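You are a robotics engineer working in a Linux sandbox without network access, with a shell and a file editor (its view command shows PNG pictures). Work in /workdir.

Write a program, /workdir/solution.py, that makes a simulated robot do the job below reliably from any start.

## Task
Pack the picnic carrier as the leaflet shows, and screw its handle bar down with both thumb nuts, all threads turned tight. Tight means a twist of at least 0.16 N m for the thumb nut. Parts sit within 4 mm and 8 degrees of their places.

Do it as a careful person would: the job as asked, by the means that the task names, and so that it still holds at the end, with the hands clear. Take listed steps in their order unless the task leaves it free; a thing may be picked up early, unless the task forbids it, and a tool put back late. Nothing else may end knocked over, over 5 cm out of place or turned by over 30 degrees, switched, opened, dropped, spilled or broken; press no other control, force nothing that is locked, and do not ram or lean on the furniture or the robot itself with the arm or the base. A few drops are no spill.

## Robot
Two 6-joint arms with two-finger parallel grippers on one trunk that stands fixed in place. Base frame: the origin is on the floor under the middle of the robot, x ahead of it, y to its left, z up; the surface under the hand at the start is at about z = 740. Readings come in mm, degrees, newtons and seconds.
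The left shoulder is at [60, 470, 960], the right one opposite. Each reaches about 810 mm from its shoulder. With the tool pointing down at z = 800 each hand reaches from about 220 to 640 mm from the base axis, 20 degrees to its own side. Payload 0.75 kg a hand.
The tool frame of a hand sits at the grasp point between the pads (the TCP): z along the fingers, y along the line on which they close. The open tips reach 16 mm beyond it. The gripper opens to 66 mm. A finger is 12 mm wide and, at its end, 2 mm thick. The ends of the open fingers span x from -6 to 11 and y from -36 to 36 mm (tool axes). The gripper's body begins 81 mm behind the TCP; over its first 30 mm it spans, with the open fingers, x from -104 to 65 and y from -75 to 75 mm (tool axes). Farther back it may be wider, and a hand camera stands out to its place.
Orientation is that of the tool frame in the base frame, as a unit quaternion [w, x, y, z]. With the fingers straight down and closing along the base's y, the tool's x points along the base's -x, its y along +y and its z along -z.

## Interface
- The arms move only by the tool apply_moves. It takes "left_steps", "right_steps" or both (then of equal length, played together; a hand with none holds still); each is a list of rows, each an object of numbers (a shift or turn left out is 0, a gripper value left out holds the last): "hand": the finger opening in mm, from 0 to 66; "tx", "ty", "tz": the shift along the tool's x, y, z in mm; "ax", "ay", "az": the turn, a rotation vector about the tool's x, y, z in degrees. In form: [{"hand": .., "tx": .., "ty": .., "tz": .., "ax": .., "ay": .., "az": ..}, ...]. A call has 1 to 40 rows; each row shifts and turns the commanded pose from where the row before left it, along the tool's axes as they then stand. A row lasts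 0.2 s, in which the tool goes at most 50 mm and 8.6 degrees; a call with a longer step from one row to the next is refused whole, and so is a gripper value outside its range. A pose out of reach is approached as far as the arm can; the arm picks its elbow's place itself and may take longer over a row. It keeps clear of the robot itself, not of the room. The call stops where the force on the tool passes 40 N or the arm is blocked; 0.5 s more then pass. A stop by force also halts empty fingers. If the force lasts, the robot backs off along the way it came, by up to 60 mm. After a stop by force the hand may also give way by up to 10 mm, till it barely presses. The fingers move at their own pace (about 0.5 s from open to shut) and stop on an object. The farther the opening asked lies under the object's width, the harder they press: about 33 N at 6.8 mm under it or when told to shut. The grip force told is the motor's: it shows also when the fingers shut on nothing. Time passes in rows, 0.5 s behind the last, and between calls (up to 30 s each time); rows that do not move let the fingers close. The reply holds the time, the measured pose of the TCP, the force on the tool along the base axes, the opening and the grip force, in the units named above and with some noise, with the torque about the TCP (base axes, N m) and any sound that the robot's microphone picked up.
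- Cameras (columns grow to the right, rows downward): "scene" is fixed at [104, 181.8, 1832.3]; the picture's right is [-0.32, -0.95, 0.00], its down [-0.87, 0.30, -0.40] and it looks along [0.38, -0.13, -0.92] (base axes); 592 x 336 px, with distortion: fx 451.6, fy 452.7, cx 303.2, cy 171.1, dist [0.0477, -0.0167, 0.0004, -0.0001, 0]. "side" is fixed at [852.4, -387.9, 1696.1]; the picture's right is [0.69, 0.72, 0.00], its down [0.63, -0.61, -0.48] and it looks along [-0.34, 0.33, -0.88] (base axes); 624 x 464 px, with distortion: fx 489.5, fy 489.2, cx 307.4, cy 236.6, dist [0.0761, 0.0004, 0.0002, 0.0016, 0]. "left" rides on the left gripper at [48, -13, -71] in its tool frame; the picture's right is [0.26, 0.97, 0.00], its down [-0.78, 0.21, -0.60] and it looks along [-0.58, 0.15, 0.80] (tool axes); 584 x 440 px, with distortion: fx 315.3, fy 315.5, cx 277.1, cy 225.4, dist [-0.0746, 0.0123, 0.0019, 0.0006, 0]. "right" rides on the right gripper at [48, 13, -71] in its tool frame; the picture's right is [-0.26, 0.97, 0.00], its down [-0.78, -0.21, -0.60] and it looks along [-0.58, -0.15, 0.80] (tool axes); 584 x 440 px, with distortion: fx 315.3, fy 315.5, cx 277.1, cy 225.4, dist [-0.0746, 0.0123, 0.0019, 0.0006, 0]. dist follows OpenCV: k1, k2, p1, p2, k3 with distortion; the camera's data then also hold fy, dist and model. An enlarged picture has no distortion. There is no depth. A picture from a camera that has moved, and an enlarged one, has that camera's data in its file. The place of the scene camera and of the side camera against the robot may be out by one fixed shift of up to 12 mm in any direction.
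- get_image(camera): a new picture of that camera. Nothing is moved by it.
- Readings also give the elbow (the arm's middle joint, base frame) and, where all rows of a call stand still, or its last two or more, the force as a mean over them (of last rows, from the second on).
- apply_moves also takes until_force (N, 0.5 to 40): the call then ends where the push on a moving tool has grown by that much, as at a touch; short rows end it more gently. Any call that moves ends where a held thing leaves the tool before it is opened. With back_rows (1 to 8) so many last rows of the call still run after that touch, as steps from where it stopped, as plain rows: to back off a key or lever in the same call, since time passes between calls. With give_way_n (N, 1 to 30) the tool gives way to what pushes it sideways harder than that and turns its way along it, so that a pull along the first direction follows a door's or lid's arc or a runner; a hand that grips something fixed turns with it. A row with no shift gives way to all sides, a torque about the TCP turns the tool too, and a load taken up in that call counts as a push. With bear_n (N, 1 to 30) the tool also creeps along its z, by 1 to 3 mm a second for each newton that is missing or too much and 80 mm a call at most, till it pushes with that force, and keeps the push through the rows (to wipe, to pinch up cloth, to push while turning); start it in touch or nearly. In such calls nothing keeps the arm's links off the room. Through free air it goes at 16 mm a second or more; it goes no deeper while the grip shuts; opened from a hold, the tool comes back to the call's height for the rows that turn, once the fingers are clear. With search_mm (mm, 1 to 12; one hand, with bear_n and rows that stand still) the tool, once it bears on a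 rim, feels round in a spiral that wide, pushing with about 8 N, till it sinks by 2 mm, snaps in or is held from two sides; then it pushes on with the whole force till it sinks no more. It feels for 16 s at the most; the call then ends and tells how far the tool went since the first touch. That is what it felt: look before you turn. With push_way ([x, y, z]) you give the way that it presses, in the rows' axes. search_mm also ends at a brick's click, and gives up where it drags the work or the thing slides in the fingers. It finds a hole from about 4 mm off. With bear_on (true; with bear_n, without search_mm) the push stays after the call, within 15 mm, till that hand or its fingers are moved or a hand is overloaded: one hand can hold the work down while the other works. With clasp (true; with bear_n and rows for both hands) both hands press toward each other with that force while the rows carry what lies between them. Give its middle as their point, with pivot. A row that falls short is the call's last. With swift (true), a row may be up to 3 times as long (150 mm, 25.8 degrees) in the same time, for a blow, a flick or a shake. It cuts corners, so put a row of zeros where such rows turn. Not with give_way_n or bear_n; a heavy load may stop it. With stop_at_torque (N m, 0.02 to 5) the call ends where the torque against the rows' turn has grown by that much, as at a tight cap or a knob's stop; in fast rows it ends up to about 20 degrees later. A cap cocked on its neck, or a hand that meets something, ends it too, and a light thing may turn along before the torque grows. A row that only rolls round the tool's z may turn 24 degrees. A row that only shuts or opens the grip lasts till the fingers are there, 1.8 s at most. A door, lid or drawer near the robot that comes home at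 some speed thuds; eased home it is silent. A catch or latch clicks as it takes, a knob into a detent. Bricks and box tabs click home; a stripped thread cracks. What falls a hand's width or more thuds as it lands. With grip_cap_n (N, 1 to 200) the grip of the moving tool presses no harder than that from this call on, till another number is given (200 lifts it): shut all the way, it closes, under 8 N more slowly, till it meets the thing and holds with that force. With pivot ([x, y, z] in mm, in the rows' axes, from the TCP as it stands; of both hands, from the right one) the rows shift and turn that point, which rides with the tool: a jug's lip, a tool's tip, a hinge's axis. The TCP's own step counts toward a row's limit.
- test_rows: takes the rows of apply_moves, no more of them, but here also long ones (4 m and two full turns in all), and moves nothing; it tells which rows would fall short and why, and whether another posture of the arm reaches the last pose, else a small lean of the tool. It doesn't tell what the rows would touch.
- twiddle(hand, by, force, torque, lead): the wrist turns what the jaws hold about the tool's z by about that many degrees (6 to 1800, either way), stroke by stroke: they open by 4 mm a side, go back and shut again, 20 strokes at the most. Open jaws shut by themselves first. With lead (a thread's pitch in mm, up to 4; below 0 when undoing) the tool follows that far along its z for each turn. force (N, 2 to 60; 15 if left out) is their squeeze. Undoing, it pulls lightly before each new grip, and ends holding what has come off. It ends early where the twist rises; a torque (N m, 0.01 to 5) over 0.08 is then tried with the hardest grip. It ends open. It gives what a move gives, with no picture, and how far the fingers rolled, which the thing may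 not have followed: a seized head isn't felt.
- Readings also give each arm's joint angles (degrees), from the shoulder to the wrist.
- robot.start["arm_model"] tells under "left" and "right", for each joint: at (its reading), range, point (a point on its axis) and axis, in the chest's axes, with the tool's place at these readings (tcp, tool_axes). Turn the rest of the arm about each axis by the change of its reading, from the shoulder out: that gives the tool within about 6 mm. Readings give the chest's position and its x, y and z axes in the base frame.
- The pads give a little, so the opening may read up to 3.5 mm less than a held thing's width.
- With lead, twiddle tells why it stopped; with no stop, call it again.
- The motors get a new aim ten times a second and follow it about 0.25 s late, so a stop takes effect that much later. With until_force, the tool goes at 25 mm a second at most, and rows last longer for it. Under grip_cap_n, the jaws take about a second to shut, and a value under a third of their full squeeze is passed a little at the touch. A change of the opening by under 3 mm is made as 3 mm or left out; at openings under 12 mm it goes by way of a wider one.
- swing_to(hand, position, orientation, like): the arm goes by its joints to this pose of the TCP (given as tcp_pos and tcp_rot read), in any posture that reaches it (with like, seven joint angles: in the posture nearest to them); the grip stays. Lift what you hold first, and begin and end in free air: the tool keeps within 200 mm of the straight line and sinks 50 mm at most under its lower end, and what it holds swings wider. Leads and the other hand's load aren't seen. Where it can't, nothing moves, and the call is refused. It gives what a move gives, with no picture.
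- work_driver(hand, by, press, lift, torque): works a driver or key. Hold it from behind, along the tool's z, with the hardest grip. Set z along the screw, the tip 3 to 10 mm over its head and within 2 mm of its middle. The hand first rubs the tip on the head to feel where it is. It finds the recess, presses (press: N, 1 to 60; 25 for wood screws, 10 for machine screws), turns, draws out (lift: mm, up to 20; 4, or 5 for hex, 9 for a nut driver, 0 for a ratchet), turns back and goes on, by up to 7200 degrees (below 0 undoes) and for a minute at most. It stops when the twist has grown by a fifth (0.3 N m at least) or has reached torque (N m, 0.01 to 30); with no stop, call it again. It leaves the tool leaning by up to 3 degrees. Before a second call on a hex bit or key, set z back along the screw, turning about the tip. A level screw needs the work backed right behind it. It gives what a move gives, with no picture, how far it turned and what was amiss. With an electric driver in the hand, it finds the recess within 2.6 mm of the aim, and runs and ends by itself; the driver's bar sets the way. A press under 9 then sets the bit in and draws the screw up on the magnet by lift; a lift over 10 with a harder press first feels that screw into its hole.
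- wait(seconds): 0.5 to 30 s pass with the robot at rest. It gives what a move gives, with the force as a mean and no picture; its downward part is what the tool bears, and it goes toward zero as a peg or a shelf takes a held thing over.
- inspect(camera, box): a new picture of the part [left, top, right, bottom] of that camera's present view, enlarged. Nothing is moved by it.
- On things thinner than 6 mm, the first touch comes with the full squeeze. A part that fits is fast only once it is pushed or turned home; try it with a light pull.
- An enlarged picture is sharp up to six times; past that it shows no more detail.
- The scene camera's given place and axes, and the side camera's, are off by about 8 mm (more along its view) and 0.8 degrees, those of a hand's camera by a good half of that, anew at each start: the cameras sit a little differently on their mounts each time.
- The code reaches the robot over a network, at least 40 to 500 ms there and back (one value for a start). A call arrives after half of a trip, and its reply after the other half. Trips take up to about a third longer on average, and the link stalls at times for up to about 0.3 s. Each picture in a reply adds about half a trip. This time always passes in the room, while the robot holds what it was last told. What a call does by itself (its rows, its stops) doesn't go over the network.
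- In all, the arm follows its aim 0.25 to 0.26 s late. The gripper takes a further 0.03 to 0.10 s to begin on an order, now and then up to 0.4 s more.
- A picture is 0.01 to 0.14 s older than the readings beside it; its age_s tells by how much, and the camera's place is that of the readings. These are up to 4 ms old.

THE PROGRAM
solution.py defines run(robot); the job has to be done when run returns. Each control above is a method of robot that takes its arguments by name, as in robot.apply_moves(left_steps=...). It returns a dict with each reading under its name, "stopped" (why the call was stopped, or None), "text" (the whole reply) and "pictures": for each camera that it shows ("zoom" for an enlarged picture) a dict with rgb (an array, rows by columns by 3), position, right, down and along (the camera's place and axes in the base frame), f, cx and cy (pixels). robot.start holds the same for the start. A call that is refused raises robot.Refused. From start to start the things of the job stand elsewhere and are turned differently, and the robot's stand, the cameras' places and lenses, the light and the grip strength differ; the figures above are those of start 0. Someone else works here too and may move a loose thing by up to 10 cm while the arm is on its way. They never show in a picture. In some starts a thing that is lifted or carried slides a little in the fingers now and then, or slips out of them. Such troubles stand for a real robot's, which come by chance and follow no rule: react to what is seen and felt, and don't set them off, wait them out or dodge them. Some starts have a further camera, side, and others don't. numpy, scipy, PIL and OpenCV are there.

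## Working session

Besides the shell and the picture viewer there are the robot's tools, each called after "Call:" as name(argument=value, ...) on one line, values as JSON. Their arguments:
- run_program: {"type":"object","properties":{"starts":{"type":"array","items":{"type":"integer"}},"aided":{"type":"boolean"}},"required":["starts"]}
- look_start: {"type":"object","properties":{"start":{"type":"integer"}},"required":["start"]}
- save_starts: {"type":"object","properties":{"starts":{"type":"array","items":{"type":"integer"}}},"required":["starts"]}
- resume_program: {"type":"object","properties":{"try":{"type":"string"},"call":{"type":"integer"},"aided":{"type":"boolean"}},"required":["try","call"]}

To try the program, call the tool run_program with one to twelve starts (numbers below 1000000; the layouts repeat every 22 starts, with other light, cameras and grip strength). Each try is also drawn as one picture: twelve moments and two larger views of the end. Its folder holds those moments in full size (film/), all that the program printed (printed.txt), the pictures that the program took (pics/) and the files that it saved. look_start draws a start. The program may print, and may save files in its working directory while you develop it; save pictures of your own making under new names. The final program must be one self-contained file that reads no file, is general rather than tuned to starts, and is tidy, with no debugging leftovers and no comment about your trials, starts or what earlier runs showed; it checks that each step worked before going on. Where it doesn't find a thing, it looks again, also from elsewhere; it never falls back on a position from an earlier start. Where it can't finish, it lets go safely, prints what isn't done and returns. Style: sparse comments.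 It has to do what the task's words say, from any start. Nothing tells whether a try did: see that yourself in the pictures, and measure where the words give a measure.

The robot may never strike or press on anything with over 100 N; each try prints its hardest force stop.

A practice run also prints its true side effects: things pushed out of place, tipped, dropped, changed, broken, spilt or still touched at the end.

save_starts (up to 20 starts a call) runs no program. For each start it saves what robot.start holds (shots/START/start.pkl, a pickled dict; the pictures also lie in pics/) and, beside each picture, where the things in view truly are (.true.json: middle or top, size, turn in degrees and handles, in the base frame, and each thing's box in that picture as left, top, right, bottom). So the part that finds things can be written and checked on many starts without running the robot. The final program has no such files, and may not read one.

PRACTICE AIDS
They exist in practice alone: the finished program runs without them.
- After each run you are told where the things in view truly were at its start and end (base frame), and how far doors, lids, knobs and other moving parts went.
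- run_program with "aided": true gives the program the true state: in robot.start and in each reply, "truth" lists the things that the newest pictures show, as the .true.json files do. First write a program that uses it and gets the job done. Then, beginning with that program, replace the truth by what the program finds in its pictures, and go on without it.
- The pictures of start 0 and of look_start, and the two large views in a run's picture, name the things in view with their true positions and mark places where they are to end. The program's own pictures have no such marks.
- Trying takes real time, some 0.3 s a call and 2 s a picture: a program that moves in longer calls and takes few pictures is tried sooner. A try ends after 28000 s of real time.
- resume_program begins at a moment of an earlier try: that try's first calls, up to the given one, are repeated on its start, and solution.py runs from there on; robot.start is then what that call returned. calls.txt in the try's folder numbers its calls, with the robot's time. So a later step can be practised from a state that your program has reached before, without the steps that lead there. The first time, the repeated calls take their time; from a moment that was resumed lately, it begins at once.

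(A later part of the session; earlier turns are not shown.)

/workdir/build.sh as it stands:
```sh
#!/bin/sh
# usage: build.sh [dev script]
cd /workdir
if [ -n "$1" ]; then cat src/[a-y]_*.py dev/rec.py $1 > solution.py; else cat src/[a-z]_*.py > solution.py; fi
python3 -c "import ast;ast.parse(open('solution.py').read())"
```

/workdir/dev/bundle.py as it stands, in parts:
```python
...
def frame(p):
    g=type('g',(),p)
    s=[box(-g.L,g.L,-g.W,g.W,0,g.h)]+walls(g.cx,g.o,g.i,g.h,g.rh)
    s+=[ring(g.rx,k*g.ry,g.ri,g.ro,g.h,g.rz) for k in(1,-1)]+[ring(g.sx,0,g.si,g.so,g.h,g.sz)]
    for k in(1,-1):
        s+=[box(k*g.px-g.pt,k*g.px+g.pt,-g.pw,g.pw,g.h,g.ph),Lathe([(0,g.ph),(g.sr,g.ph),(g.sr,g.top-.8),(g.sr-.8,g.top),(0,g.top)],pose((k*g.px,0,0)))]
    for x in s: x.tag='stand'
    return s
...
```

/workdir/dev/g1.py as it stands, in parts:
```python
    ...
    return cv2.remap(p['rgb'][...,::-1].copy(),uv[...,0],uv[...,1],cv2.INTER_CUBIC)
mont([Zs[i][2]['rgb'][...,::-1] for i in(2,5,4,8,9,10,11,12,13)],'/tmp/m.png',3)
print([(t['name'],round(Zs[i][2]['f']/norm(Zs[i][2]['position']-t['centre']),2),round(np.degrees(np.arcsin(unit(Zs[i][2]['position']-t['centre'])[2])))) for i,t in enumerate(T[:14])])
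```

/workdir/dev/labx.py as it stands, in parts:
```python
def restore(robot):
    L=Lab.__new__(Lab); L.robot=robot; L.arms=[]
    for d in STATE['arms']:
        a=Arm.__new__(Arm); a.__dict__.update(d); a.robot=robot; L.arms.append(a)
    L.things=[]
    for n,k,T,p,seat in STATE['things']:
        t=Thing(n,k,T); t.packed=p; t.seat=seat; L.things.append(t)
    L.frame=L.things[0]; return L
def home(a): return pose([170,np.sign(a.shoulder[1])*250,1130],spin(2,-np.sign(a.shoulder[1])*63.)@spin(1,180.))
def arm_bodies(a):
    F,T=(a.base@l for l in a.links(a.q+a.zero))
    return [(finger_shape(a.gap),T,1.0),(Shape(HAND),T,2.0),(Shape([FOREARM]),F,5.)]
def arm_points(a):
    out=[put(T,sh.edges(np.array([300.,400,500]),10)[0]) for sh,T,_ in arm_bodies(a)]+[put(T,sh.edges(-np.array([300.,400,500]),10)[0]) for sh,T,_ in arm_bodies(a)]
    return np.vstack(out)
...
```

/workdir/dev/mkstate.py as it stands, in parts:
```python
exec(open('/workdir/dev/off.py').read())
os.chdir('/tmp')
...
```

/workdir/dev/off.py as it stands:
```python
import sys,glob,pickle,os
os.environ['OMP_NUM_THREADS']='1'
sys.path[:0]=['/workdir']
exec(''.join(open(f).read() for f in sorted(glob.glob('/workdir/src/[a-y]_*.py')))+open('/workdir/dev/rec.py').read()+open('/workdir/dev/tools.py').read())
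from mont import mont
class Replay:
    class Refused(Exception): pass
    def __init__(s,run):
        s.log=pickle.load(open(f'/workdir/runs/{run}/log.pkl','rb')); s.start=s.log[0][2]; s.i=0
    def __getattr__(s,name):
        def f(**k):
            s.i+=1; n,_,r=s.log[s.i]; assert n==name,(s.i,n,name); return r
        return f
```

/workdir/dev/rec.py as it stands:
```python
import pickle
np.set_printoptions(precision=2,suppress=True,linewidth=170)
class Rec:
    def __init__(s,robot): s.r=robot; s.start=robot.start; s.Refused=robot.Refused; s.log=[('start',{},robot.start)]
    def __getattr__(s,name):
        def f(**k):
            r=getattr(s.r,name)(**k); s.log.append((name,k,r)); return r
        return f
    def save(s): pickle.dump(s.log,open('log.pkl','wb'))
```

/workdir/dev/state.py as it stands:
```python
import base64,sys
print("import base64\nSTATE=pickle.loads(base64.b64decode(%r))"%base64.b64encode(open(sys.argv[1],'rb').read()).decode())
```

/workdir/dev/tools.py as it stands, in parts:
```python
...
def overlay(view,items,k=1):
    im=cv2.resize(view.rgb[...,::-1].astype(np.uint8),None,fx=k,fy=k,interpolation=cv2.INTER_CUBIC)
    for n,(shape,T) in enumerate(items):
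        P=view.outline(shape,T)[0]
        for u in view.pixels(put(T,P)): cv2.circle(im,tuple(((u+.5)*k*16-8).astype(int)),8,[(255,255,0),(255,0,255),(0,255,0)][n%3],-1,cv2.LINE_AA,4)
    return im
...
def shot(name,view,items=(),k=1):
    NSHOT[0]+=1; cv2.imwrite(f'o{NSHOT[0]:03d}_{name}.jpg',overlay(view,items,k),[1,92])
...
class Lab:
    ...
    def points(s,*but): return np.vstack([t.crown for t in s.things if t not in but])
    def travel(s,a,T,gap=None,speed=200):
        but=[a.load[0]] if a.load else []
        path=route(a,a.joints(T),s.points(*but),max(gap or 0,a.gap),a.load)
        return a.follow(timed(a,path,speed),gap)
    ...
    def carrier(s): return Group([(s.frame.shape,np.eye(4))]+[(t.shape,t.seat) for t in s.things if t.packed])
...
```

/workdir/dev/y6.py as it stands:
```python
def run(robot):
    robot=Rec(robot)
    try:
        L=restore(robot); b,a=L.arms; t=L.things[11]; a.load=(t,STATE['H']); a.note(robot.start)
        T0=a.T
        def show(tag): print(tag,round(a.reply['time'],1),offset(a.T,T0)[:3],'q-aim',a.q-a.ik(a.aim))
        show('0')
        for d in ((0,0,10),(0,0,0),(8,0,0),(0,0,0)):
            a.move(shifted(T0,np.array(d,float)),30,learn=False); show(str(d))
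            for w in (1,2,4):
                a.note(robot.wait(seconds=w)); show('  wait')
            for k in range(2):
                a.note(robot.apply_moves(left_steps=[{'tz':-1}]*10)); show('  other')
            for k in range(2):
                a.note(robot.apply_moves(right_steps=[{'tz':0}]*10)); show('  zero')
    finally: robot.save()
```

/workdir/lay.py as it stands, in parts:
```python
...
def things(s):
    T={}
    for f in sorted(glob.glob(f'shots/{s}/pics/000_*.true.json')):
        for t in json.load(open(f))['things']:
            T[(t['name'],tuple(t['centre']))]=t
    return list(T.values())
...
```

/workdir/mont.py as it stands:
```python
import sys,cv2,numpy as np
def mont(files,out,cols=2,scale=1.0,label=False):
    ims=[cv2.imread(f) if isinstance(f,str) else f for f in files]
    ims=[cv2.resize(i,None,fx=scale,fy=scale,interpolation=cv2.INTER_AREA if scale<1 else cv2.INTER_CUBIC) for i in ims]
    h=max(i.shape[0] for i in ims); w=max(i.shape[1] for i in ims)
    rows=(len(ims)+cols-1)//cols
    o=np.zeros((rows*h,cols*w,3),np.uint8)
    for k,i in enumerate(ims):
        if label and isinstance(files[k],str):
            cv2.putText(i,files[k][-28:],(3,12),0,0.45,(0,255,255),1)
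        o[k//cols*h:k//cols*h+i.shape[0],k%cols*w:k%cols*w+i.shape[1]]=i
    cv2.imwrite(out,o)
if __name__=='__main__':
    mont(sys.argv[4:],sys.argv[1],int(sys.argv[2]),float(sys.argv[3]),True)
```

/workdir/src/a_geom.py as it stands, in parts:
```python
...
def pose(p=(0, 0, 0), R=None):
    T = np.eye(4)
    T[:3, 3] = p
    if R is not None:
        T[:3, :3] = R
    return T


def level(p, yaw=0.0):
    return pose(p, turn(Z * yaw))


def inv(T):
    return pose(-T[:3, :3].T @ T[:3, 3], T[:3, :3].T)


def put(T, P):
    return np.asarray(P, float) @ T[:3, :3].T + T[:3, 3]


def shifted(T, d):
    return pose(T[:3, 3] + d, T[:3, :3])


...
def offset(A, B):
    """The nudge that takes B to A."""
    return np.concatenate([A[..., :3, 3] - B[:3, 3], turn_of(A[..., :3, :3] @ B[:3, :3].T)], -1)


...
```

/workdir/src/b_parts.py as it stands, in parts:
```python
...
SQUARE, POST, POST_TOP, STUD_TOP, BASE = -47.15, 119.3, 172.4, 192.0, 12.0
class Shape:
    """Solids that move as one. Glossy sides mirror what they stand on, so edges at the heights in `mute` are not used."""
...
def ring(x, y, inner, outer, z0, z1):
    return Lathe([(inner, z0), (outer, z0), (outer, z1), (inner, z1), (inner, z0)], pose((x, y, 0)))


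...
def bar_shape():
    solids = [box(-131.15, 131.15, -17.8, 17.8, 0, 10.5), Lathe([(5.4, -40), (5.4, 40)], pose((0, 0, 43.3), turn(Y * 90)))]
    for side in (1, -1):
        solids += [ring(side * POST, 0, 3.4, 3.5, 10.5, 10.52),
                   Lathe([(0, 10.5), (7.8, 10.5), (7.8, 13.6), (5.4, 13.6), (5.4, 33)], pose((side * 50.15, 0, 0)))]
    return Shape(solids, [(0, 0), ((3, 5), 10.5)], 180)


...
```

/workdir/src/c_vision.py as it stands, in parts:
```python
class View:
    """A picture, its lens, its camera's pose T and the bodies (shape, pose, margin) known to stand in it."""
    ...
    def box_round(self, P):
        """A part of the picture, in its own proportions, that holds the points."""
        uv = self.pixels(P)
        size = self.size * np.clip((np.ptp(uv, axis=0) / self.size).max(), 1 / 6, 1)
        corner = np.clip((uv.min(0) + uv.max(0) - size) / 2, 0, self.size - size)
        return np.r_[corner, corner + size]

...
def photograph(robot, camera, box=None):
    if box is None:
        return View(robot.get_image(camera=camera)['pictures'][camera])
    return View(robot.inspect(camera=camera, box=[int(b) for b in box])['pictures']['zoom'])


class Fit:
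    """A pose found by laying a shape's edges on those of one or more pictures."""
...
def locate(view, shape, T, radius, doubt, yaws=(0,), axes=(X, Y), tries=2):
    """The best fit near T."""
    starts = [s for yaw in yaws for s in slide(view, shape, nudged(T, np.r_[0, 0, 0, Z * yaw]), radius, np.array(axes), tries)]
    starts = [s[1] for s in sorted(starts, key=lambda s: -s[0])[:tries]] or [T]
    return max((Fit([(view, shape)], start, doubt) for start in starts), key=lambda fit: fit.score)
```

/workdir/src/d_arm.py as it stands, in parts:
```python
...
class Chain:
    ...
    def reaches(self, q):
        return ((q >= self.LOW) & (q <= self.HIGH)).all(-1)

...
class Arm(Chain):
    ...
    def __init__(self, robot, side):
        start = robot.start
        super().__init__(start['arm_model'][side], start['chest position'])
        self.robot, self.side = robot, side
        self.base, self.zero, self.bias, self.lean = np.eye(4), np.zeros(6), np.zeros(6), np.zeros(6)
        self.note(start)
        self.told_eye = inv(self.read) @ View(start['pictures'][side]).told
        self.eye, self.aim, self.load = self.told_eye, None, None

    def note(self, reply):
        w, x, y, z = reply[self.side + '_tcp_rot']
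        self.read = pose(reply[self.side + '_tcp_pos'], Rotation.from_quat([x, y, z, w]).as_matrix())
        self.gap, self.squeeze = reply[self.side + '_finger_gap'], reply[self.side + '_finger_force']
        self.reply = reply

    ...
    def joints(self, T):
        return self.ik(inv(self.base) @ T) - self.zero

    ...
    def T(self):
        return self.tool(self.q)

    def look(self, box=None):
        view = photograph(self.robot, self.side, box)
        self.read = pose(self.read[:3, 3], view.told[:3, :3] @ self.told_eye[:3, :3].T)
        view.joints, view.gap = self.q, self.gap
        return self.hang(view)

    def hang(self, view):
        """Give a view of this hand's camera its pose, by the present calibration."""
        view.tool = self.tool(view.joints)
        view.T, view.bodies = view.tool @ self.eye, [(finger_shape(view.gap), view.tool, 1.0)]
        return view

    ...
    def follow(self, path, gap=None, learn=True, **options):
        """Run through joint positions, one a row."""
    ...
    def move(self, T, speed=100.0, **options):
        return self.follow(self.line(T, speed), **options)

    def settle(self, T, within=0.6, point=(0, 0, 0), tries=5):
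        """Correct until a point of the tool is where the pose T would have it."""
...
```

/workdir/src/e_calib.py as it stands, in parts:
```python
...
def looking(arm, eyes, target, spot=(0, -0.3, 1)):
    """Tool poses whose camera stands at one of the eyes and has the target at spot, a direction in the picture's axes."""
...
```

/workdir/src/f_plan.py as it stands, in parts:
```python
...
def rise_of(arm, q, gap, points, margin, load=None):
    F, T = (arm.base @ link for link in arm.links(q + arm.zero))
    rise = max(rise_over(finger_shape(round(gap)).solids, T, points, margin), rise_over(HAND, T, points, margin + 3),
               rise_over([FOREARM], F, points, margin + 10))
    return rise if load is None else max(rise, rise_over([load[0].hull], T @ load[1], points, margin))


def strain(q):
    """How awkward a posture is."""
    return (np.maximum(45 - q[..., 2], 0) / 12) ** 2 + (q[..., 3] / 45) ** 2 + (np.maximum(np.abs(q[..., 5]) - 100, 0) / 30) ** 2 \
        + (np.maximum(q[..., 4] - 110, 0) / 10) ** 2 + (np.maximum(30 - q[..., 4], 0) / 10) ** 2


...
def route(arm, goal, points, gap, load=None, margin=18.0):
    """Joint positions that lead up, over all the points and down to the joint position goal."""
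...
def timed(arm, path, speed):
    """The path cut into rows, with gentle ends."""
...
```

```bash
cd /workdir && cat > dev/m1.py <<'EOF'
exec(open('/workdir/dev/off.py').read())
RUN='017_start15'
STATE=pickle.load(open(f'/workdir/runs/{RUN}/st.pkl','rb'))
exec(open('/workdir/dev/labx.py').read())
log=pickle.load(open(f'/workdir/runs/{RUN}/log.pkl','rb')); os.chdir('/tmp')
L=restore(None); b,a=L.arms; t=L.things[11]; H=H0=STATE['H']
groups=[]; F=L.frame.T; S=L.frame.shape; BS=Shape(t.shape.solids,[((3,5),10.5)])
def half(v):
    v.rgb=cv2.resize(v.rgb,None,fx=.5,fy=.5,interpolation=cv2.INTER_AREA); v.size=np.array(v.rgb.shape[1::-1]); v.f=v.f/2; v.middle=(v.middle+.5)/2-.5
for n,k,r in log:
    if n=='apply_moves' and 'left_steps' in k: b.note(r); a.note(r); groups.append([])
    if n in('get_image','inspect') and k['camera']=='left' and groups:
        v=View(list(r['pictures'].values())[0]); b.read=v.told@inv(b.told_eye); v.joints,v.gap=b.q,b.gap; groups[-1].append(b.hang(v)); v.holder=a.T
        v.base=v.bodies+arm_bodies(a)+[(x.shape,x.T,1.) for x in L.things if x.packed]
        if n=='inspect': half(v)
groups=[g for g in groups if g]; T0=a.T
def carried(v):
    w=copy.copy(v); M=T0@inv(v.holder); w.T=M@v.T; w.bodies=[(s,M@T,m) for s,T,m in v.base+[(S,F,1.)]]; return w
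B=B0=T0@H; D=np.array([3,3,3,2,2,2]); holes=lambda B:put(inv(F)@B,[[POST,0,0],[-POST,0,0]]).ravel()
print(holes(B))
f=Fit([(carried(g[0]),BS) for g in groups],B,D,B0,(10,8,6,4,3,2)); B=f.T; print('bar',round(f.score,2),f.count,offset(B,B0),f.spread,holes(B))
for rnd,(m,re1,re2) in enumerate([(2,(8,6,4,3,2,2),(8,6,4,3,2,2)),(1.,(4,3,2),(4,3,2))]):
    for g in groups:
        for v in g: v.bodies=v.base+[(t.shape,v.holder@inv(T0)@B,m)]
        f=Fit([(v,S) for v in g],F,np.array([2,2,1,.3,.3,.3]),None,re1); print(round(f.score,2),f.count,offset(f.T,F),f.spread)
        for v in g: v.T=F@inv(f.T)@v.T
    f=Fit([(carried(v),BS) for g in groups for v in g],B,D,B0,re2); B=f.T; print('bar',round(f.score,2),f.count,offset(B,B0),f.spread,holes(B))
    for sub in ((0,1),(0,2),(1,2),(0,),(1,),(2,)):
        f=Fit([(carried(v),BS) for i in sub for v in groups[i]],B,D,B0,(6,4,3)); print(sub,round(f.score,2),holes(f.T),f.spread)
for g in groups:
    for v in g: v.B=v.holder@inv(T0)@B; v.bodies=v.base+[(S,F,-.15),(BS,v.B,-.15)]
mont([overlay(v,[(BS,v.B),(S,F)],2) for g in groups for i,v in enumerate(g) if i],'/tmp/m.png',3)
EOF
python3 dev/m1.py
```

```text
[-119.28   -2.99  200.93  119.31   -0.73  200.22]
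bar 0.56 992 [-0.32  1.46 -4.92  0.02  0.67  0.42] [0.22 0.24 0.17 0.11 0.52 0.13] [-120.73   -4.17  196.07  117.84   -0.17  195.24]
0.74 79 [ 0.96  1.52 -0.08 -0.06  0.11 -0.05] [0.69 0.43 0.99 0.29 0.23 0.28]
0.51 325 [-0.28  0.26 -0.35 -0.15  0.07  0.03] [0.5  0.41 0.37 0.18 0.19 0.17]
0.59 264 [ 1.19  0.6  -0.51  0.06  0.09  0.02] [0.54 0.78 0.46 0.12 0.19 0.12]
bar 0.53 2327 [-1.06  1.02 -3.98  0.09  0.44  0.43] [0.08 0.07 0.05 0.03 0.18 0.03] [-120.28   -4.92  197.16  118.28   -0.9   196.04]
(0, 1) 0.56 [-120.14   -5.06  197.49  118.42   -0.97  196.03] [0.11 0.08 0.1  0.06 0.23 0.05]
(0, 2) 0.53 [-119.92   -5.18  196.87  118.64   -0.72  196.15] [0.11 0.1  0.08 0.04 0.21 0.04]
(1, 2) 0.55 [-120.29   -4.78  197.17  118.27   -0.91  196.02] [0.08 0.07 0.05 0.03 0.19 0.03]
(0,) 0.57 [-120.75   -4.9   201.19  117.78   -1.26  196.86] [0.17 0.32 0.83 0.29 0.32 0.07]
(1,) 0.6 [-120.2    -4.96  197.43  118.35   -0.79  195.87] [0.18 0.15 0.16 0.15 0.26 0.15]
(2,) 0.53 [-119.6    -5.62  196.44  118.96   -0.97  195.96] [0.52 0.65 0.41 0.12 0.27 0.15]
0.78 68 [-0.08  0.05 -0.05 -0.01  0.04 -0.01] [0.69 0.46 0.99 0.27 0.2  0.27]
0.52 337 [-0.12 -0.13 -0.02 -0.05  0.05 -0.01] [0.48 0.39 0.36 0.18 0.18 0.16]
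0.61 264 [ 0.01  0.12 -0.    0.02  0.02 -0.01] [0.56 0.78 0.46 0.12 0.19 0.12]
bar 0.52 2320 [-1.08  1.01 -3.95  0.09  0.4   0.41] [0.09 0.07 0.05 0.03 0.19 0.04] [-120.27   -4.91  197.18  118.29   -0.96  196.07]
(0, 1) 0.55 [-120.11   -5.14  197.6   118.45   -0.99  195.94] [0.11 0.08 0.1  0.06 0.24 0.05]
(0, 2) 0.53 [-119.83   -5.28  196.82  118.72   -0.79  196.17] [0.11 0.11 0.08 0.04 0.21 0.04]
(1, 2) 0.54 [-120.29   -4.78  197.19  118.28   -0.99  196.04] [0.08 0.07 0.05 0.03 0.19 0.03]
(0,) 0.57 [-120.72   -4.94  201.43  117.81   -1.29  196.93] [0.17 0.31 0.78 0.27 0.32 0.07]
(1,) 0.6 [-120.16   -5.04  197.55  118.4    -0.83  195.79] [0.18 0.15 0.16 0.15 0.26 0.15]
(2,) 0.53 [-119.57   -5.68  196.42  118.98   -1.01  196.01] [0.52 0.65 0.41 0.12 0.27 0.15]
```

View /tmp/m.png

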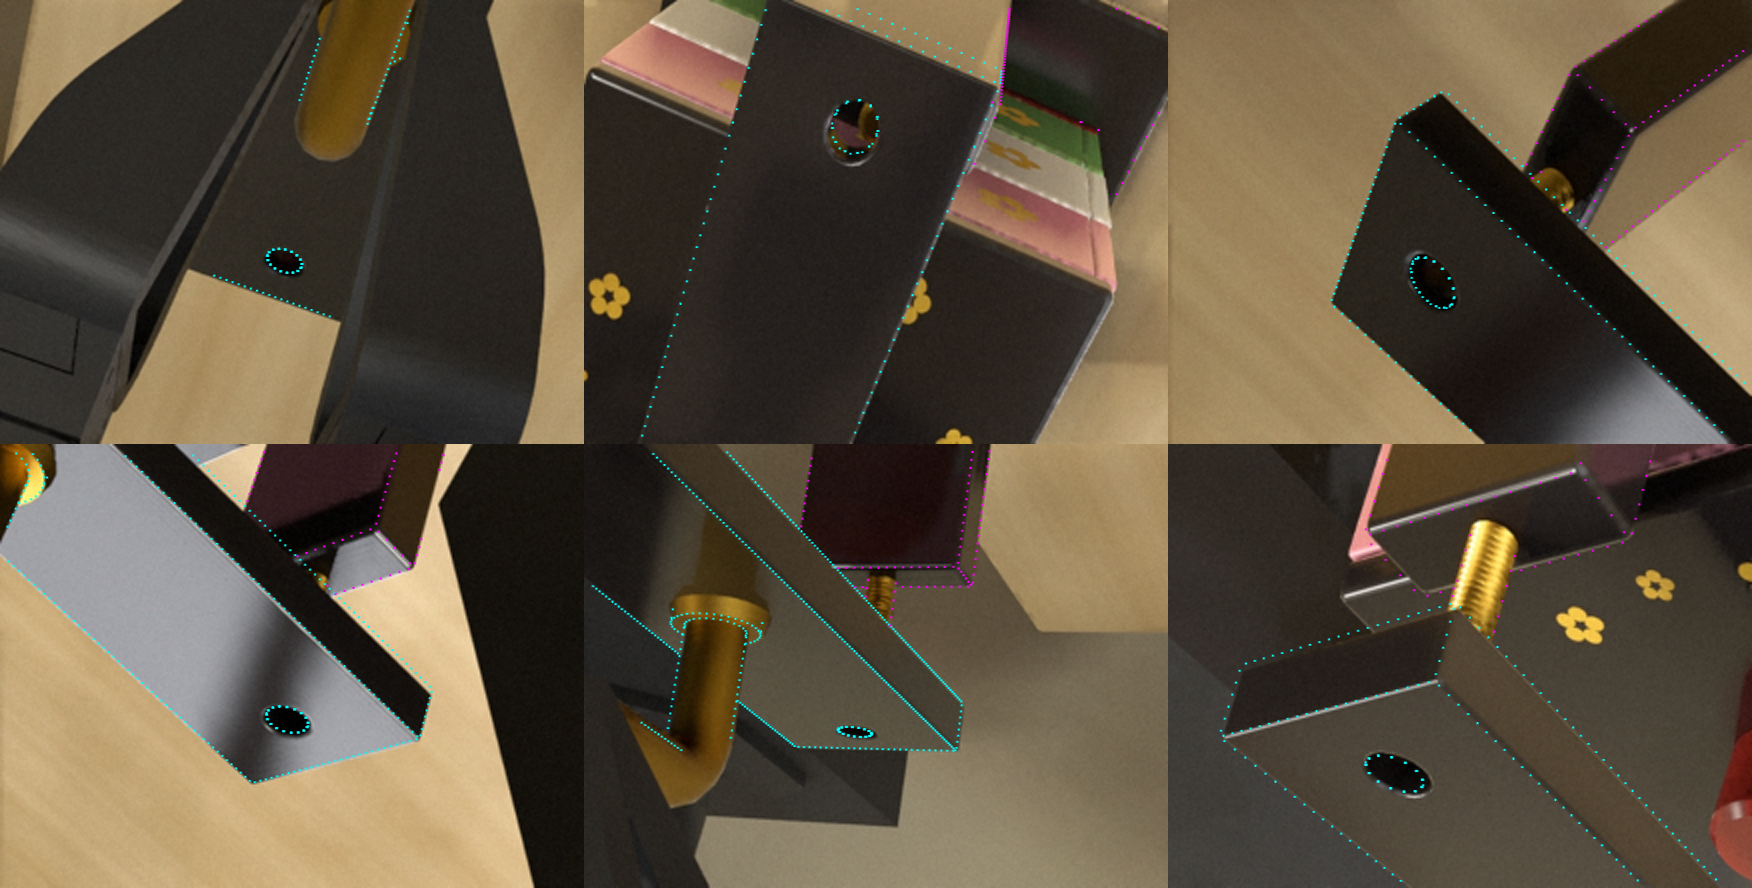

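```bash
cd /workdir && python3 - <<'EOF'
p='/workdir/src/d_arm.py'; s=open(p).read()
s=s.replace("self.read = pose(self.read[:3, 3], view.told[:3, :3] @ self.told_eye[:3, :3].T)","self.read = view.told @ inv(self.told_eye)")
open(p,'w').write(s)
p='/workdir/src/b_parts.py'; s=open(p).read()
s=s.replace("return Shape(solids, [(0, 0), ((3, 5), 10.5)], 180)","return Shape(solids, [((3, 5), 10.5)], 180)").replace("ring(side * POST, 0, 3.4, 3.5, 10.5, 10.52)","ring(side * POST, 0, 3.6, 3.7, 10.5, 10.52)")
open(p,'w').write(s)
EOF
cat > dev/y7.py <<'EOF'
def run(robot):
    robot=Rec(robot)
    try:
        L=restore(robot); b,a=L.arms; t=L.things[11]; a.load=(t,STATE['H']); a.note(robot.start); b.note(robot.start); S=L.frame.shape
        a.move(shifted(a.T,70*Z),60); t.T=a.T@a.load[1]
        q=b.joints(min(looking(b,np.array([[151.,-15,1138]]),put(L.frame.T,190*Z),(0,-.2,1)),key=lambda T:strain(b.joints(T))+abs(T[2,2]+1)*5+1e3*(not b.reaches(b.joints(T)))))
        pts=np.vstack([L.points(),arm_points(a)]); print(q,rise_of(b,q,66,pts,15))
        b.follow(timed(b,route(b,q,pts,66),200),66); a.note(b.reply)
        def views(wide):
            b.note(a.reply if a.reply['time']>b.reply['time'] else b.reply)
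            vs=[b.look()] if wide else []
            if wide: L.lens=vs[0]
            for s in(1,-1): vs.append(b.look(L.lens.box_round(put(L.frame.T,[s*(POST-25),0,185]+np.r_[np.eye(3),-np.eye(3)]*[55,45,45]))))
            for v in vs: v.bodies+=arm_bodies(a)+[(x.shape,x.T,1.) for x in L.things if x.packed]
            return vs
        vs=views(True)
        for v in vs: v.bodies.append((t.shape,t.T,6))
        f=Fit([(v,S) for v in vs],L.frame.T,np.array([2,2,1,.3,.3,.3]),None,(10,8,6,4,3,2,2)); print('frame',round(f.score,2),f.count,offset(f.T,L.frame.T),f.spread); F=L.frame.T=f.T
        for v in vs: shot('f',v,[(S,F)])
        holes=lambda B:put(inv(F)@B,[[-POST,0,0],[POST,0,0]]).ravel()-[POST,0,STUD_TOP,-POST,0,STUD_TOP]
        def measure(wide=False):
            vs=views(wide); B0=B=a.T@a.load[1]
            for v in vs: v.bodies.append((S,F,1.))
            if wide: B=Fit([(vs[0],t.shape)],B,np.array([3,3,3,2,2,2]),B0,(10,8,6,4,3,2)).T
            f=Fit([(v,t.shape) for v in vs],B,np.array([3,3,3,2,2,2]),B0,(10,8,6,4,3,2,2)); a.load=(t,inv(a.T)@f.T)
            shot('b',vs[-1],[(t.shape,f.T)]); shot('b',vs[-2],[(t.shape,f.T)])
            return f,holes(B0)
        goal=lambda d: F@level(np.array(d,float)+STUD_TOP*Z,180)@inv(a.load[1])
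        a.move(goal((0,0,10)),50); f,h=measure(True); print(round(f.score,2),h,holes(f.T))
        for dx,dy in((0,0),(0,1),(0,-1),(1,0),(-1,0),(0,2),(0,-2),(2,0),(-2,0)):
            a.settle(goal((dx,dy,3)),.6,a.load[1][:3,3]); 
            print((dx,dy),'hover',holes(a.T@a.load[1]))
            a.move(goal((dx,dy,-6)),15,learn=False); f,h=measure(True); print('    ',round(f.score,2),'kin',h,'seen',holes(f.T))
            a.move(shifted(a.T,15*Z),30,learn=False)
    finally: robot.save()
EOF
./build.sh "dev/tools.py /tmp/state.py dev/labx.py dev/y7.py"
```

```text
(no output)
```

Call:
resume_program(try="017_start15", call=329)

```text
start 15: the program ran to its end; ended at 545 s after 99 calls; force stops 0; side effects: picnic bar is still touched; picture: runs/019_start15/film.png
truly, at the start (base frame, mm): carrier frame middle [352.0, 39.0, 836.0], turned -90.0 degrees; green tier middle [623.0, 435.0, 763.0], turned 158.0 degrees; white tier middle [369.0, 450.0, 763.0], turned -79.0 degrees; pink tier middle [469.0, 261.0, 763.0], turned -106.0 degrees; cross divider middle [367.0, -155.0, 755.0], turned -90.0 degrees; tier lid middle [319.0, 268.0, 754.0], turned -90.0 degrees; sake flask middle [504.0, -82.0, 798.0], turned 88.0 degrees; sake cup middle [510.0, -199.0, 754.0], turned 10.0 degrees; sake flask middle [597.0, 140.0, 798.0], turned 125.0 degrees; sake cup middle [376.0, -267.0, 754.0], turned -105.0 degrees; spice shaker middle [481.0, 118.0, 780.0], turned 58.0 degrees; handle bar middle [409.0, -443.0, 765.0], turned 47.0 degrees; thumb nut middle [742.0, -277.0, 748.0], turned 45.0 degrees; thumb nut middle [622.0, -385.0, 748.0], turned -4.0 degrees
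truly, at the end (base frame, mm): carrier frame middle [352.0, 39.0, 836.0], turned -90.0 degrees; green tier middle [352.0, 86.0, 778.0], turned -180.0 degrees; white tier middle [352.0, 85.0, 820.0], turned -90.0 degrees; pink tier middle [352.0, 85.0, 862.0], turned -180.0 degrees; tier lid middle [352.0, 85.0, 895.0], turned -90.0 degrees; sake flask middle [319.0, -8.0, 812.0], turned -105.0 degrees; sake cup middle [321.0, -7.0, 864.0], turned 48.0 degrees; sake flask middle [385.0, -9.0, 812.0], turned -180.0 degrees; sake cup middle [385.0, -7.0, 864.0], turned -43.0 degrees; spice shaker middle [481.0, 118.0, 780.0], turned 58.0 degrees; handle bar middle [343.0, 40.0, 962.0], turned 92.0 degrees; thumb nut middle [742.0, -277.0, 748.0], turned 45.0 degrees; thumb nut middle [622.0, -385.0, 748.0], turned -4.0 degrees
[-79.97  32.41  48.27  21.56  91.84 -95.37] 0.0
frame 0.43 671 [ 1.38  1.09 -0.02  0.14 -0.28 -0.31] [0.16 0.43 0.78 0.14 0.07 0.04]
0.53 [ 0.7   1.42  9.98  0.7   1.56 10.07] [-0.53  2.5   9.51 -0.5   0.52 12.88]
(0, 0) hover [ 0.1  -0.62  2.13  0.1  -0.26  2.12]
     0.41 kin [-0.01  1.5  -4.4   0.   -1.06 -4.15] seen [-2.48 -1.1   5.72 -2.3  -0.59 -3.42]
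(0, 1) hover [-2.18 -1.8   3.78 -2.18 -2.98  4.3 ]
     0.43 kin [-1.79 -0.04 -4.57 -1.79 -1.03 -3.73] seen [-1.49 -0.31 -1.43 -1.43 -1.07 -6.59]
(0, -1) hover [0.59 0.85 2.49 0.59 1.53 2.88]
     0.4 kin [-0.28 -1.1  -4.24 -0.28 -0.76 -3.17] seen [-1.02 -1.86 -6.85 -0.95 -1.47 -1.02]
(1, 0) hover [-0.06 -1.96  2.71 -0.06 -2.61  3.04]
     0.42 kin [-0.51 -0.89 -1.83 -0.5  -0.59 -0.17] seen [-0.25 -1.1  -3.62 -0.22  0.35  0.05]
(-1, 0) hover [0.56 0.9  2.36 0.56 0.89 0.91]
     0.47 kin [-2.14  0.91 -4.89 -2.14  1.12 -3.62] seen [-2.14  0.94 -8.54 -2.1  -0.7  -4.96]
(0, 2) hover [-0.02  1.93  3.26 -0.01  1.21  2.04]
     0.36 kin [-0.36  1.96 -6.23 -0.36  1.16 -6.45] seen [-0.82 -1.14 -2.55 -0.8   0.82 -4.72]
(0, -2) hover [-0.37 -0.38  5.09 -0.37 -0.91  6.96]
     0.33 kin [-1.27  1.52  3.32 -1.22  1.88  8.  ] seen [ 0.08  1.23  8.97  0.16 -1.95  3.92]
(2, 0) hover [ 0.15  0.66  4.82  0.17 -0.6   7.12]
     0.13 kin [-0.01  6.68  1.99  0.04  8.13  6.79] seen [-0.75  1.67  0.25 -0.45  9.58  9.07]
(-2, 0) hover [1.28 3.59 3.41 1.31 7.7  2.9 ]
     0.16 kin [-1.25  4.63 -0.26 -1.21  7.15  3.16] seen [-2.77  3.97 -1.25 -2.74  6.95  1.52]
```

```bash
cd /workdir/runs/019_start15; python3 ../../mont.py /tmp/m.png 4 0.8 $(ls o*.jpg | head -12)
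```

```text
(no output)
```

View /tmp/m.png

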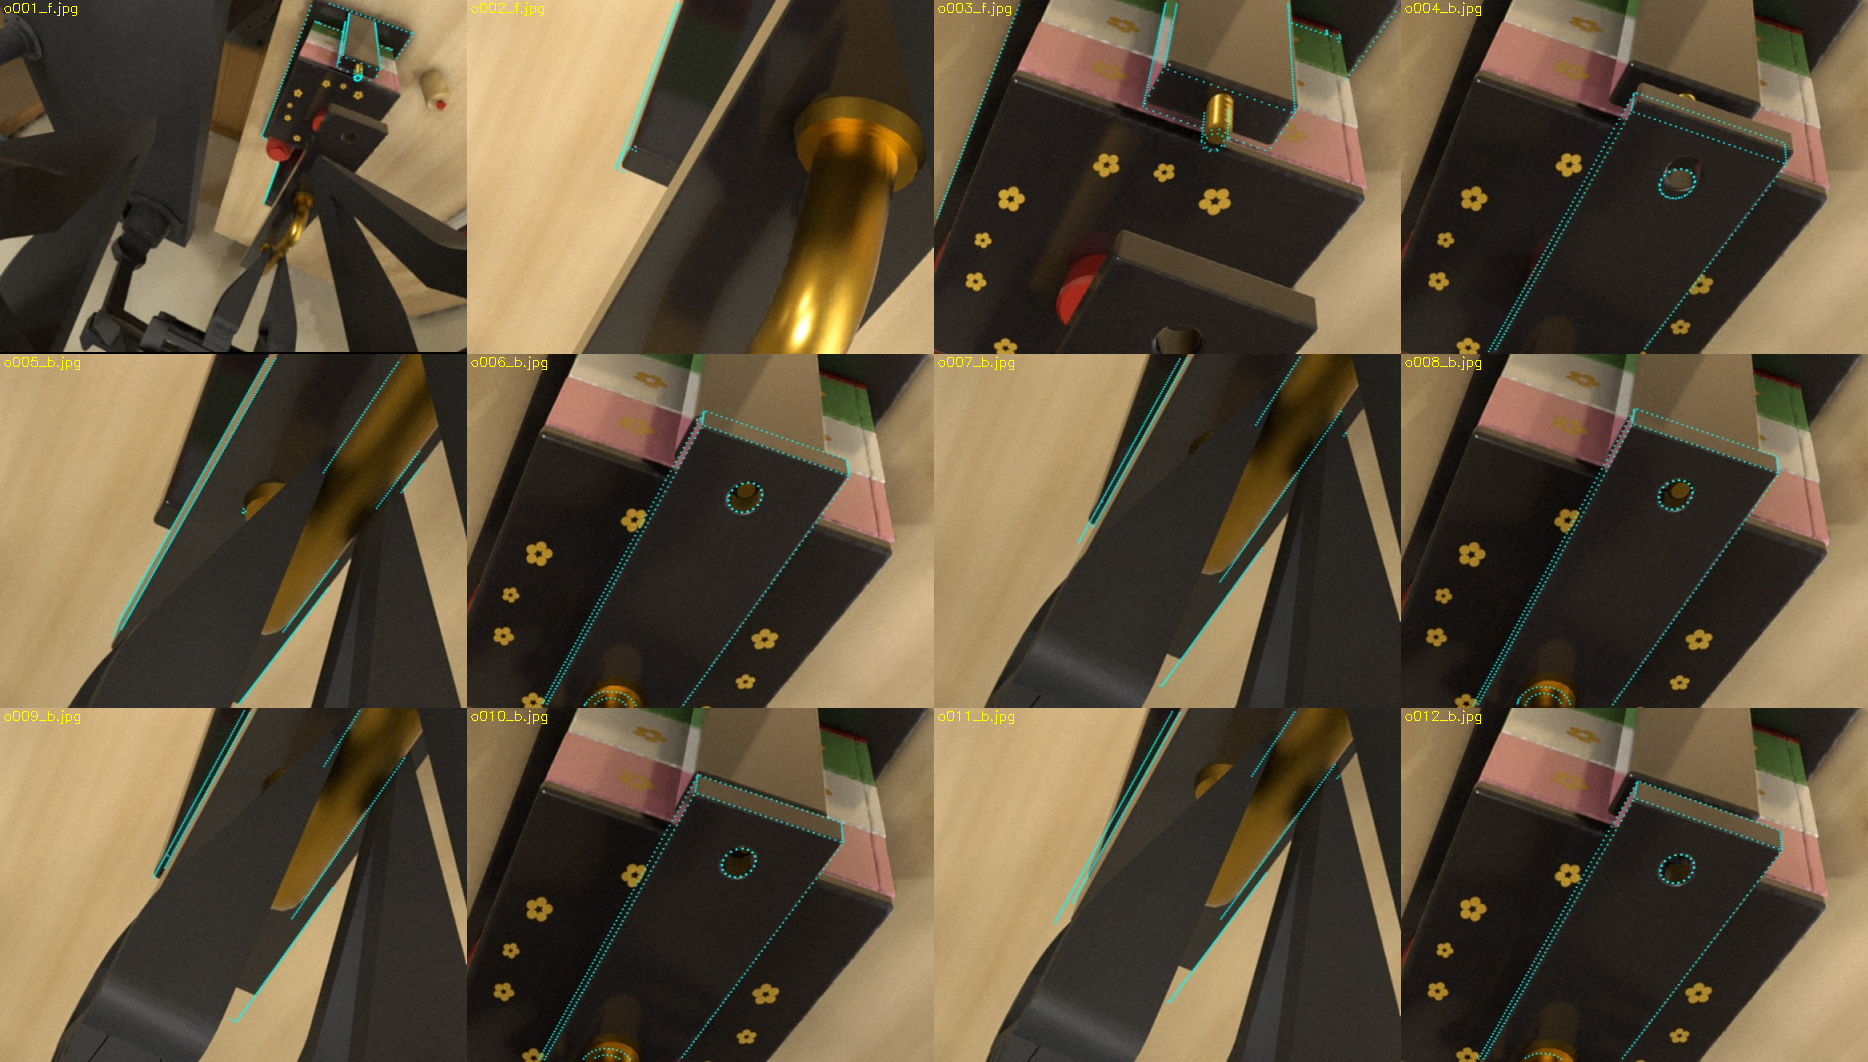

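```bash
cd /workdir && python3 - <<'EOF'
import pickle
log=pickle.load(open('runs/019_start15/log.pkl','rb'))
for n,k,r in log[1:4]:
    if 'left_tcp_pos' in r: print(n,{a:len(b) for a,b in k.items()},r['stopped'],r['left_tcp_pos'],r['text'][:300].replace('\n',' | '))
EOF
cat > dev/y7.py <<'EOF'
def run(robot):
    robot=Rec(robot)
    try:
        L=restore(robot); b,a=L.arms; t=L.things[11]; a.load=(t,STATE['H']); a.note(robot.start); b.note(robot.start); S=L.frame.shape; F=L.frame.T
        L.travel(b,home(b)); a.note(b.reply); T0=a.T
        a.move(shifted(T0,40*Z),60); a.move(shifted(T0,np.array([-40,-270,40.])),150); t.T=a.T@a.load[1]
        wide=photograph(robot,'scene'); f=locate(wide,L.carrier(),F,35,np.array([20,20,5,1,1,2]),(-1.5,0,1.5)); print(round(f.score,2),offset(f.T,F)); wide.T=F@inv(f.T)@wide.T
        shot('w',wide,[(L.carrier(),F)],2)
        def views():
            vs=[photograph(robot,'scene',wide.box_round(put(F,[s*(POST-20),0,180]+np.r_[np.eye(3),-np.eye(3)]*[70,60,20]))) for s in(1,-1)]
            for v in vs: v.T=wide.T; v.bodies=arm_bodies(a)+[(x.shape,x.T,1.) for x in L.things if x.packed]
            return vs
        vs=views()
        f=Fit([(v,S) for v in vs],F,np.array([3,3,3,.4,.4,.4]),None,(10,8,6,4,3,2,2)); print('frame',round(f.score,2),f.count,offset(f.T,F),f.spread); wide.T=F@inv(f.T)@wide.T
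        for v in vs: v.T=wide.T; shot('f',v,[(S,F)])
        holes=lambda B:put(inv(F)@B,[[-POST,0,0],[POST,0,0]]).ravel()-[POST,0,STUD_TOP,-POST,0,STUD_TOP]
        def measure():
            vs=views(); B0=B=a.T@a.load[1]
            f=Fit([(v,t.shape) for v in vs],B,np.array([3,3,1,1,1,1]),B0,(14,10,8,6,4,3,2,2))
            shot('b',vs[-1],[(t.shape,f.T)]); shot('b',vs[-2],[(t.shape,f.T)])
            return f,holes(B0)
        a.load=(t,inv(T0)@shifted(T0@a.load[1],-3.5*Z))
        goal=lambda d,w=0: F@level(np.array(d,float)+STUD_TOP*Z,180+w)@inv(a.load[1])
        a.move(goal((0,0,40)),150); a.move(goal((0,0,6)),50); f,h=measure(); print(round(f.score,2),h,holes(f.T),f.spread); a.load=(t,inv(a.T)@f.T)
        for dx,dy in((0,0),(0,2),(1.5,0),(-1.5,0),(0,-2)):
            a.move(goal((dx,dy,8)),30); a.move(goal((dx,dy,2)),20); a.settle(goal((dx,dy,2)),.6,a.load[1][:3,3]); 
            print((dx,dy),'hover',holes(a.T@a.load[1]))
            a.move(goal((dx,dy,-4)),15,learn=False); print('    down',holes(a.T@a.load[1]))
            a.follow(a.joints(np.array([goal((dx,dy,-4-k*.4),1.3*np.sin(k*np.pi/5)) for k in range(21)])),learn=False)
            f,h=measure(); print('    ',round(f.score,2),'kin',h,'seen',holes(f.T))
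            a.move(goal((0,0,-23)),15,learn=False); print('    bottom',holes(a.T@a.load[1]))
            a.move(shifted(a.T,32*Z),20,learn=False); print('    up',holes(a.T@a.load[1]))
    finally: robot.save()
EOF
./build.sh "dev/tools.py /tmp/state.py dev/labx.py dev/y7.py"
```

```text
apply_moves {'right_steps': 9} None [450.5, 185.3, 1027.4] time: 461.2 | left_tcp_pos: [450.5, 185.3, 1027.4] | left_tcp_rot: [0.146, 0.822, 0.458, -0.306] | left_ft_force: [13.7, -5.3, 1.7] | left_wrist_torque: [-0.02, 0.16, 0.05] | left_finger_gap: 65.9 | left_finger_force: 0.0 | left_joint angles: [21.3, 29.2, 0.0, 63.0, 38.5, 97.2, -98.7] | left_elbow: [245.0, 398.1, 1
apply_moves {'left_steps': 40} None [339.6, 164.3, 1203.8] time: 465.4 | left_tcp_pos: [339.6, 164.3, 1203.8] | left_tcp_rot: [-0.001, 0.682, 0.699, -0.217] | left_ft_force: [4.1, -3.6, -1.1] | left_wrist_torque: [-0.67, -0.46, 0.18] | left_finger_gap: 65.9 | left_finger_force: 0.0 | left_joint angles: [35.9, 23.3, 0.0, 31.6, 30.7, 125.1, -34.8] | left_elbow: [200.1, 367.9
apply_moves {'left_steps': 7} None [298.1, 173.2, 1105.4] time: 467.5 | left_tcp_pos: [298.1, 173.2, 1105.4] | left_tcp_rot: [-0.015, 0.674, 0.706, -0.215] | left_ft_force: [9.6, -7.1, 5.1] | left_wrist_torque: [0.05, 0.15, 0.07] | left_finger_gap: 65.9 | left_finger_force: 0.2 | left_joint angles: [38.7, 5.1, 0.0, 78.5, 24.9, 99.5, -45.2] | left_elbow: [127.0, 416.0, 125
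```

Call:
resume_program(try="017_start15", call=329)

```text
start 15: the program crashed; ended at 459 s after 0 calls; force stops 0; side effects: picnic bar is still touched; picture: runs/020_start15/film.png
truly, at the start (base frame, mm): carrier frame middle [352.0, 39.0, 836.0], turned -90.0 degrees; green tier middle [623.0, 435.0, 763.0], turned 158.0 degrees; white tier middle [369.0, 450.0, 763.0], turned -79.0 degrees; pink tier middle [469.0, 261.0, 763.0], turned -106.0 degrees; cross divider middle [367.0, -155.0, 755.0], turned -90.0 degrees; tier lid middle [319.0, 268.0, 754.0], turned -90.0 degrees; sake flask middle [504.0, -82.0, 798.0], turned 88.0 degrees; sake cup middle [510.0, -199.0, 754.0], turned 10.0 degrees; sake flask middle [597.0, 140.0, 798.0], turned 125.0 degrees; sake cup middle [376.0, -267.0, 754.0], turned -105.0 degrees; spice shaker middle [481.0, 118.0, 780.0], turned 58.0 degrees; handle bar middle [409.0, -443.0, 765.0], turned 47.0 degrees; thumb nut middle [742.0, -277.0, 748.0], turned 45.0 degrees; thumb nut middle [622.0, -385.0, 748.0], turned -4.0 degrees
truly, at the end (base frame, mm): carrier frame middle [352.0, 39.0, 836.0], turned -90.0 degrees; green tier middle [352.0, 86.0, 778.0], turned -180.0 degrees; white tier middle [352.0, 85.0, 820.0], turned -90.0 degrees; pink tier middle [352.0, 85.0, 862.0], turned 180.0 degrees; tier lid middle [352.0, 85.0, 895.0], turned -90.0 degrees; sake flask middle [319.0, -8.0, 812.0], turned -105.0 degrees; sake cup middle [321.0, -7.0, 864.0], turned 48.0 degrees; sake flask middle [385.0, -9.0, 812.0], turned -180.0 degrees; sake cup middle [385.0, -7.0, 864.0], turned -43.0 degrees; spice shaker middle [481.0, 118.0, 780.0], turned 58.0 degrees; handle bar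 middle [350.0, 39.0, 966.0], turned 91.0 degrees; thumb nut middle [742.0, -277.0, 748.0], turned 45.0 degrees; thumb nut middle [622.0, -385.0, 748.0], turned -4.0 degrees; leaflet middle [794.0, 73.0, 873.0], turned -87.0 degrees
Traceback (most recent call last):
  File "solution.py", line 967, in run
    L.travel(b,home(b)); a.note(b.reply); T0=a.T
    ~~~~~~~~^^^^^^^^^^^
  File "solution.py", line 861, in travel
    but=[a.load[0]] if a.load else []
                       ^^^^^^
AttributeError: 'Arm' object has no attribute 'load'
```

```bash
cd /workdir && sed -i 's/a.robot=robot; L.arms.append(a)/a.robot=robot; a.load=None; L.arms.append(a)/' dev/labx.py && sed -i 's/L.travel(b,home(b)); a.note(b.reply); T0=a.T/b.move(shifted(b.T,np.array([0,100,60.]))); park(b); a.note(b.reply); T0=a.T/' dev/y7.py && ./build.sh "dev/tools.py /tmp/state.py dev/labx.py dev/y7.py"
```

```text
(no output)
```

Call:
resume_program(try="017_start15", call=329)

```text
start 15: the program ran to its end; ended at 563 s after 72 calls; force stops 0; side effects: picnic bar is still touched; picture: runs/021_start15/film.png
truly, at the start (base frame, mm): carrier frame middle [352.0, 39.0, 836.0], turned -90.0 degrees; green tier middle [623.0, 435.0, 763.0], turned 158.0 degrees; white tier middle [369.0, 450.0, 763.0], turned -79.0 degrees; pink tier middle [469.0, 261.0, 763.0], turned -106.0 degrees; cross divider middle [367.0, -155.0, 755.0], turned -90.0 degrees; tier lid middle [319.0, 268.0, 754.0], turned -90.0 degrees; sake flask middle [504.0, -82.0, 798.0], turned 88.0 degrees; sake cup middle [510.0, -199.0, 754.0], turned 10.0 degrees; sake flask middle [597.0, 140.0, 798.0], turned 125.0 degrees; sake cup middle [376.0, -267.0, 754.0], turned -105.0 degrees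; spice shaker middle [481.0, 118.0, 780.0], turned 58.0 degrees; handle bar middle [409.0, -443.0, 765.0], turned 47.0 degrees; thumb nut middle [742.0, -277.0, 748.0], turned 45.0 degrees; thumb nut middle [622.0, -385.0, 748.0], turned -4.0 degrees
truly, at the end (base frame, mm): carrier frame middle [352.0, 39.0, 836.0], turned -90.0 degrees; green tier middle [352.0, 86.0, 778.0], turned -180.0 degrees; white tier middle [352.0, 85.0, 820.0], turned -90.0 degrees; pink tier middle [352.0, 85.0, 862.0], turned 180.0 degrees; tier lid middle [352.0, 85.0, 895.0], turned -90.0 degrees; sake flask middle [319.0, -8.0, 812.0], turned -105.0 degrees; sake cup middle [321.0, -7.0, 864.0], turned 48.0 degrees; sake flask middle [385.0, -9.0, 812.0], turned -180.0 degrees; sake cup middle [385.0, -7.0, 864.0], turned -43.0 degrees; spice shaker middle [481.0, 118.0, 780.0], turned 58.0 degrees; handle bar middle [353.0, 40.0, 975.0], turned 90.0 degrees; thumb nut middle [742.0, -277.0, 748.0], turned 45.0 degrees; thumb nut middle [622.0, -385.0, 748.0], turned -4.0 degrees
0.61 [12.85  2.27  0.74  0.3  -0.17 -0.57]
frame 0.64 1099 [-1.8   0.28  2.53 -0.02  0.05 -0.09] [0.13 0.14 0.71 0.07 0.07 0.05]
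0.63 [ 0.19  0.71  4.53  0.2  -0.01  2.86] [-0.45  1.34  4.61 -0.43 -1.12  2.83] [0.22 0.15 0.97 0.71 0.74 0.13]
(0, 0) hover [ 0.53 -0.71  4.32  0.53 -0.87  3.91]
    down [ 0.19  0.23 -3.15  0.19 -0.63 -3.22]
     0.65 kin [ 0.03  0.64 -9.34  0.03  1.15 -9.42] seen [-0.43  1.21 -9.18 -0.43  0.35 -9.52]
    bottom [ -0.08   1.38 -20.71  -0.08   1.15 -20.45]
    up [ 0.91  1.61 11.08  0.91  1.82 10.98]
(0, 2) hover [0.81 1.31 3.69 0.81 1.49 2.56]
    down [-0.34  2.6   0.23 -0.34  2.53 -0.19]
     0.65 kin [ -0.26   0.49 -12.14  -0.25   1.64 -12.22] seen [  0.64   0.72 -11.78   0.64   0.57 -12.6 ]
    bottom [ -0.17   0.65 -22.81  -0.17   0.56 -22.15]
    up [0.35 1.62 8.69 0.35 1.81 9.34]
(1.5, 0) hover [ 1.29 -0.04  1.69  1.29  0.15  2.34]
    down [ 1.48 -0.37 -0.24  1.48 -0.16  0.08]
     0.67 kin [  1.    -0.84 -11.04   1.    -0.99 -10.12] seen [  0.96  -0.28 -10.67   0.96  -1.02 -10.43]
    bottom [ -0.23   0.93 -18.99  -0.22   0.97 -16.96]
    up [ 1.07  0.86 13.2   1.08  1.34 14.87]
(-1.5, 0) hover [-1.24  0.24  1.66 -1.24  1.57  1.57]
    down [-1.08  0.24 -4.61 -1.07  1.15 -3.97]
     0.64 kin [ -1.33  -0.2  -10.4   -1.33  -0.59  -9.8 ] seen [ -1.29   0.21 -10.18  -1.28  -0.72  -9.92]
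    bottom [ -0.85   0.96 -22.29  -0.85   0.27 -21.29]
    up [-0.34  1.39 10.52 -0.34  0.43 11.5 ]
(0, -2) hover [-0.2  -2.23  2.11 -0.2  -2.27  2.7 ]
    down [-0.89 -2.34 -2.52 -0.89 -2.76 -1.87]
     0.69 kin [ -0.37  -1.74 -11.25  -0.37  -1.26 -11.32] seen [ -0.11  -0.48 -11.12  -0.11  -1.21 -11.41]
    bottom [ -1.55   0.11 -19.46  -1.55  -0.5  -18.13]
    up [-1.65  0.42 14.26 -1.65  1.02 15.56]
```

```bash
cd /workdir/runs/021_start15; python3 ../../mont.py /tmp/m.png 3 0.9 o002* o003* o004* o005* o006* o007*; sed -n 329,356p calls.txt | tr '\n' ';'
```

```text
329 458.7 s inspect;330 461.2 s apply_moves;331 463.3 s swing_to;332 465.0 s apply_moves;333 468.4 s apply_moves;334 468.6 s get_image;335 469.0 s inspect;336 469.2 s inspect;337 472.8 s apply_moves;338 474.7 s apply_moves;339 474.8 s inspect;340 475.0 s inspect;341 476.2 s apply_moves;342 477.2 s apply_moves;343 478.2 s apply_moves;344 479.1 s apply_moves;345 479.9 s apply_moves;346 480.7 s apply_moves;347 481.6 s apply_moves;348 483.2 s apply_moves;349 488.0 s apply_moves;350 488.1 s inspect;351 488.3 s inspect;352 490.5 s apply_moves;353 493.6 s apply_moves;354 494.4 s apply_moves;355 495.8 s apply_moves;356 496.6 s apply_moves;
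```

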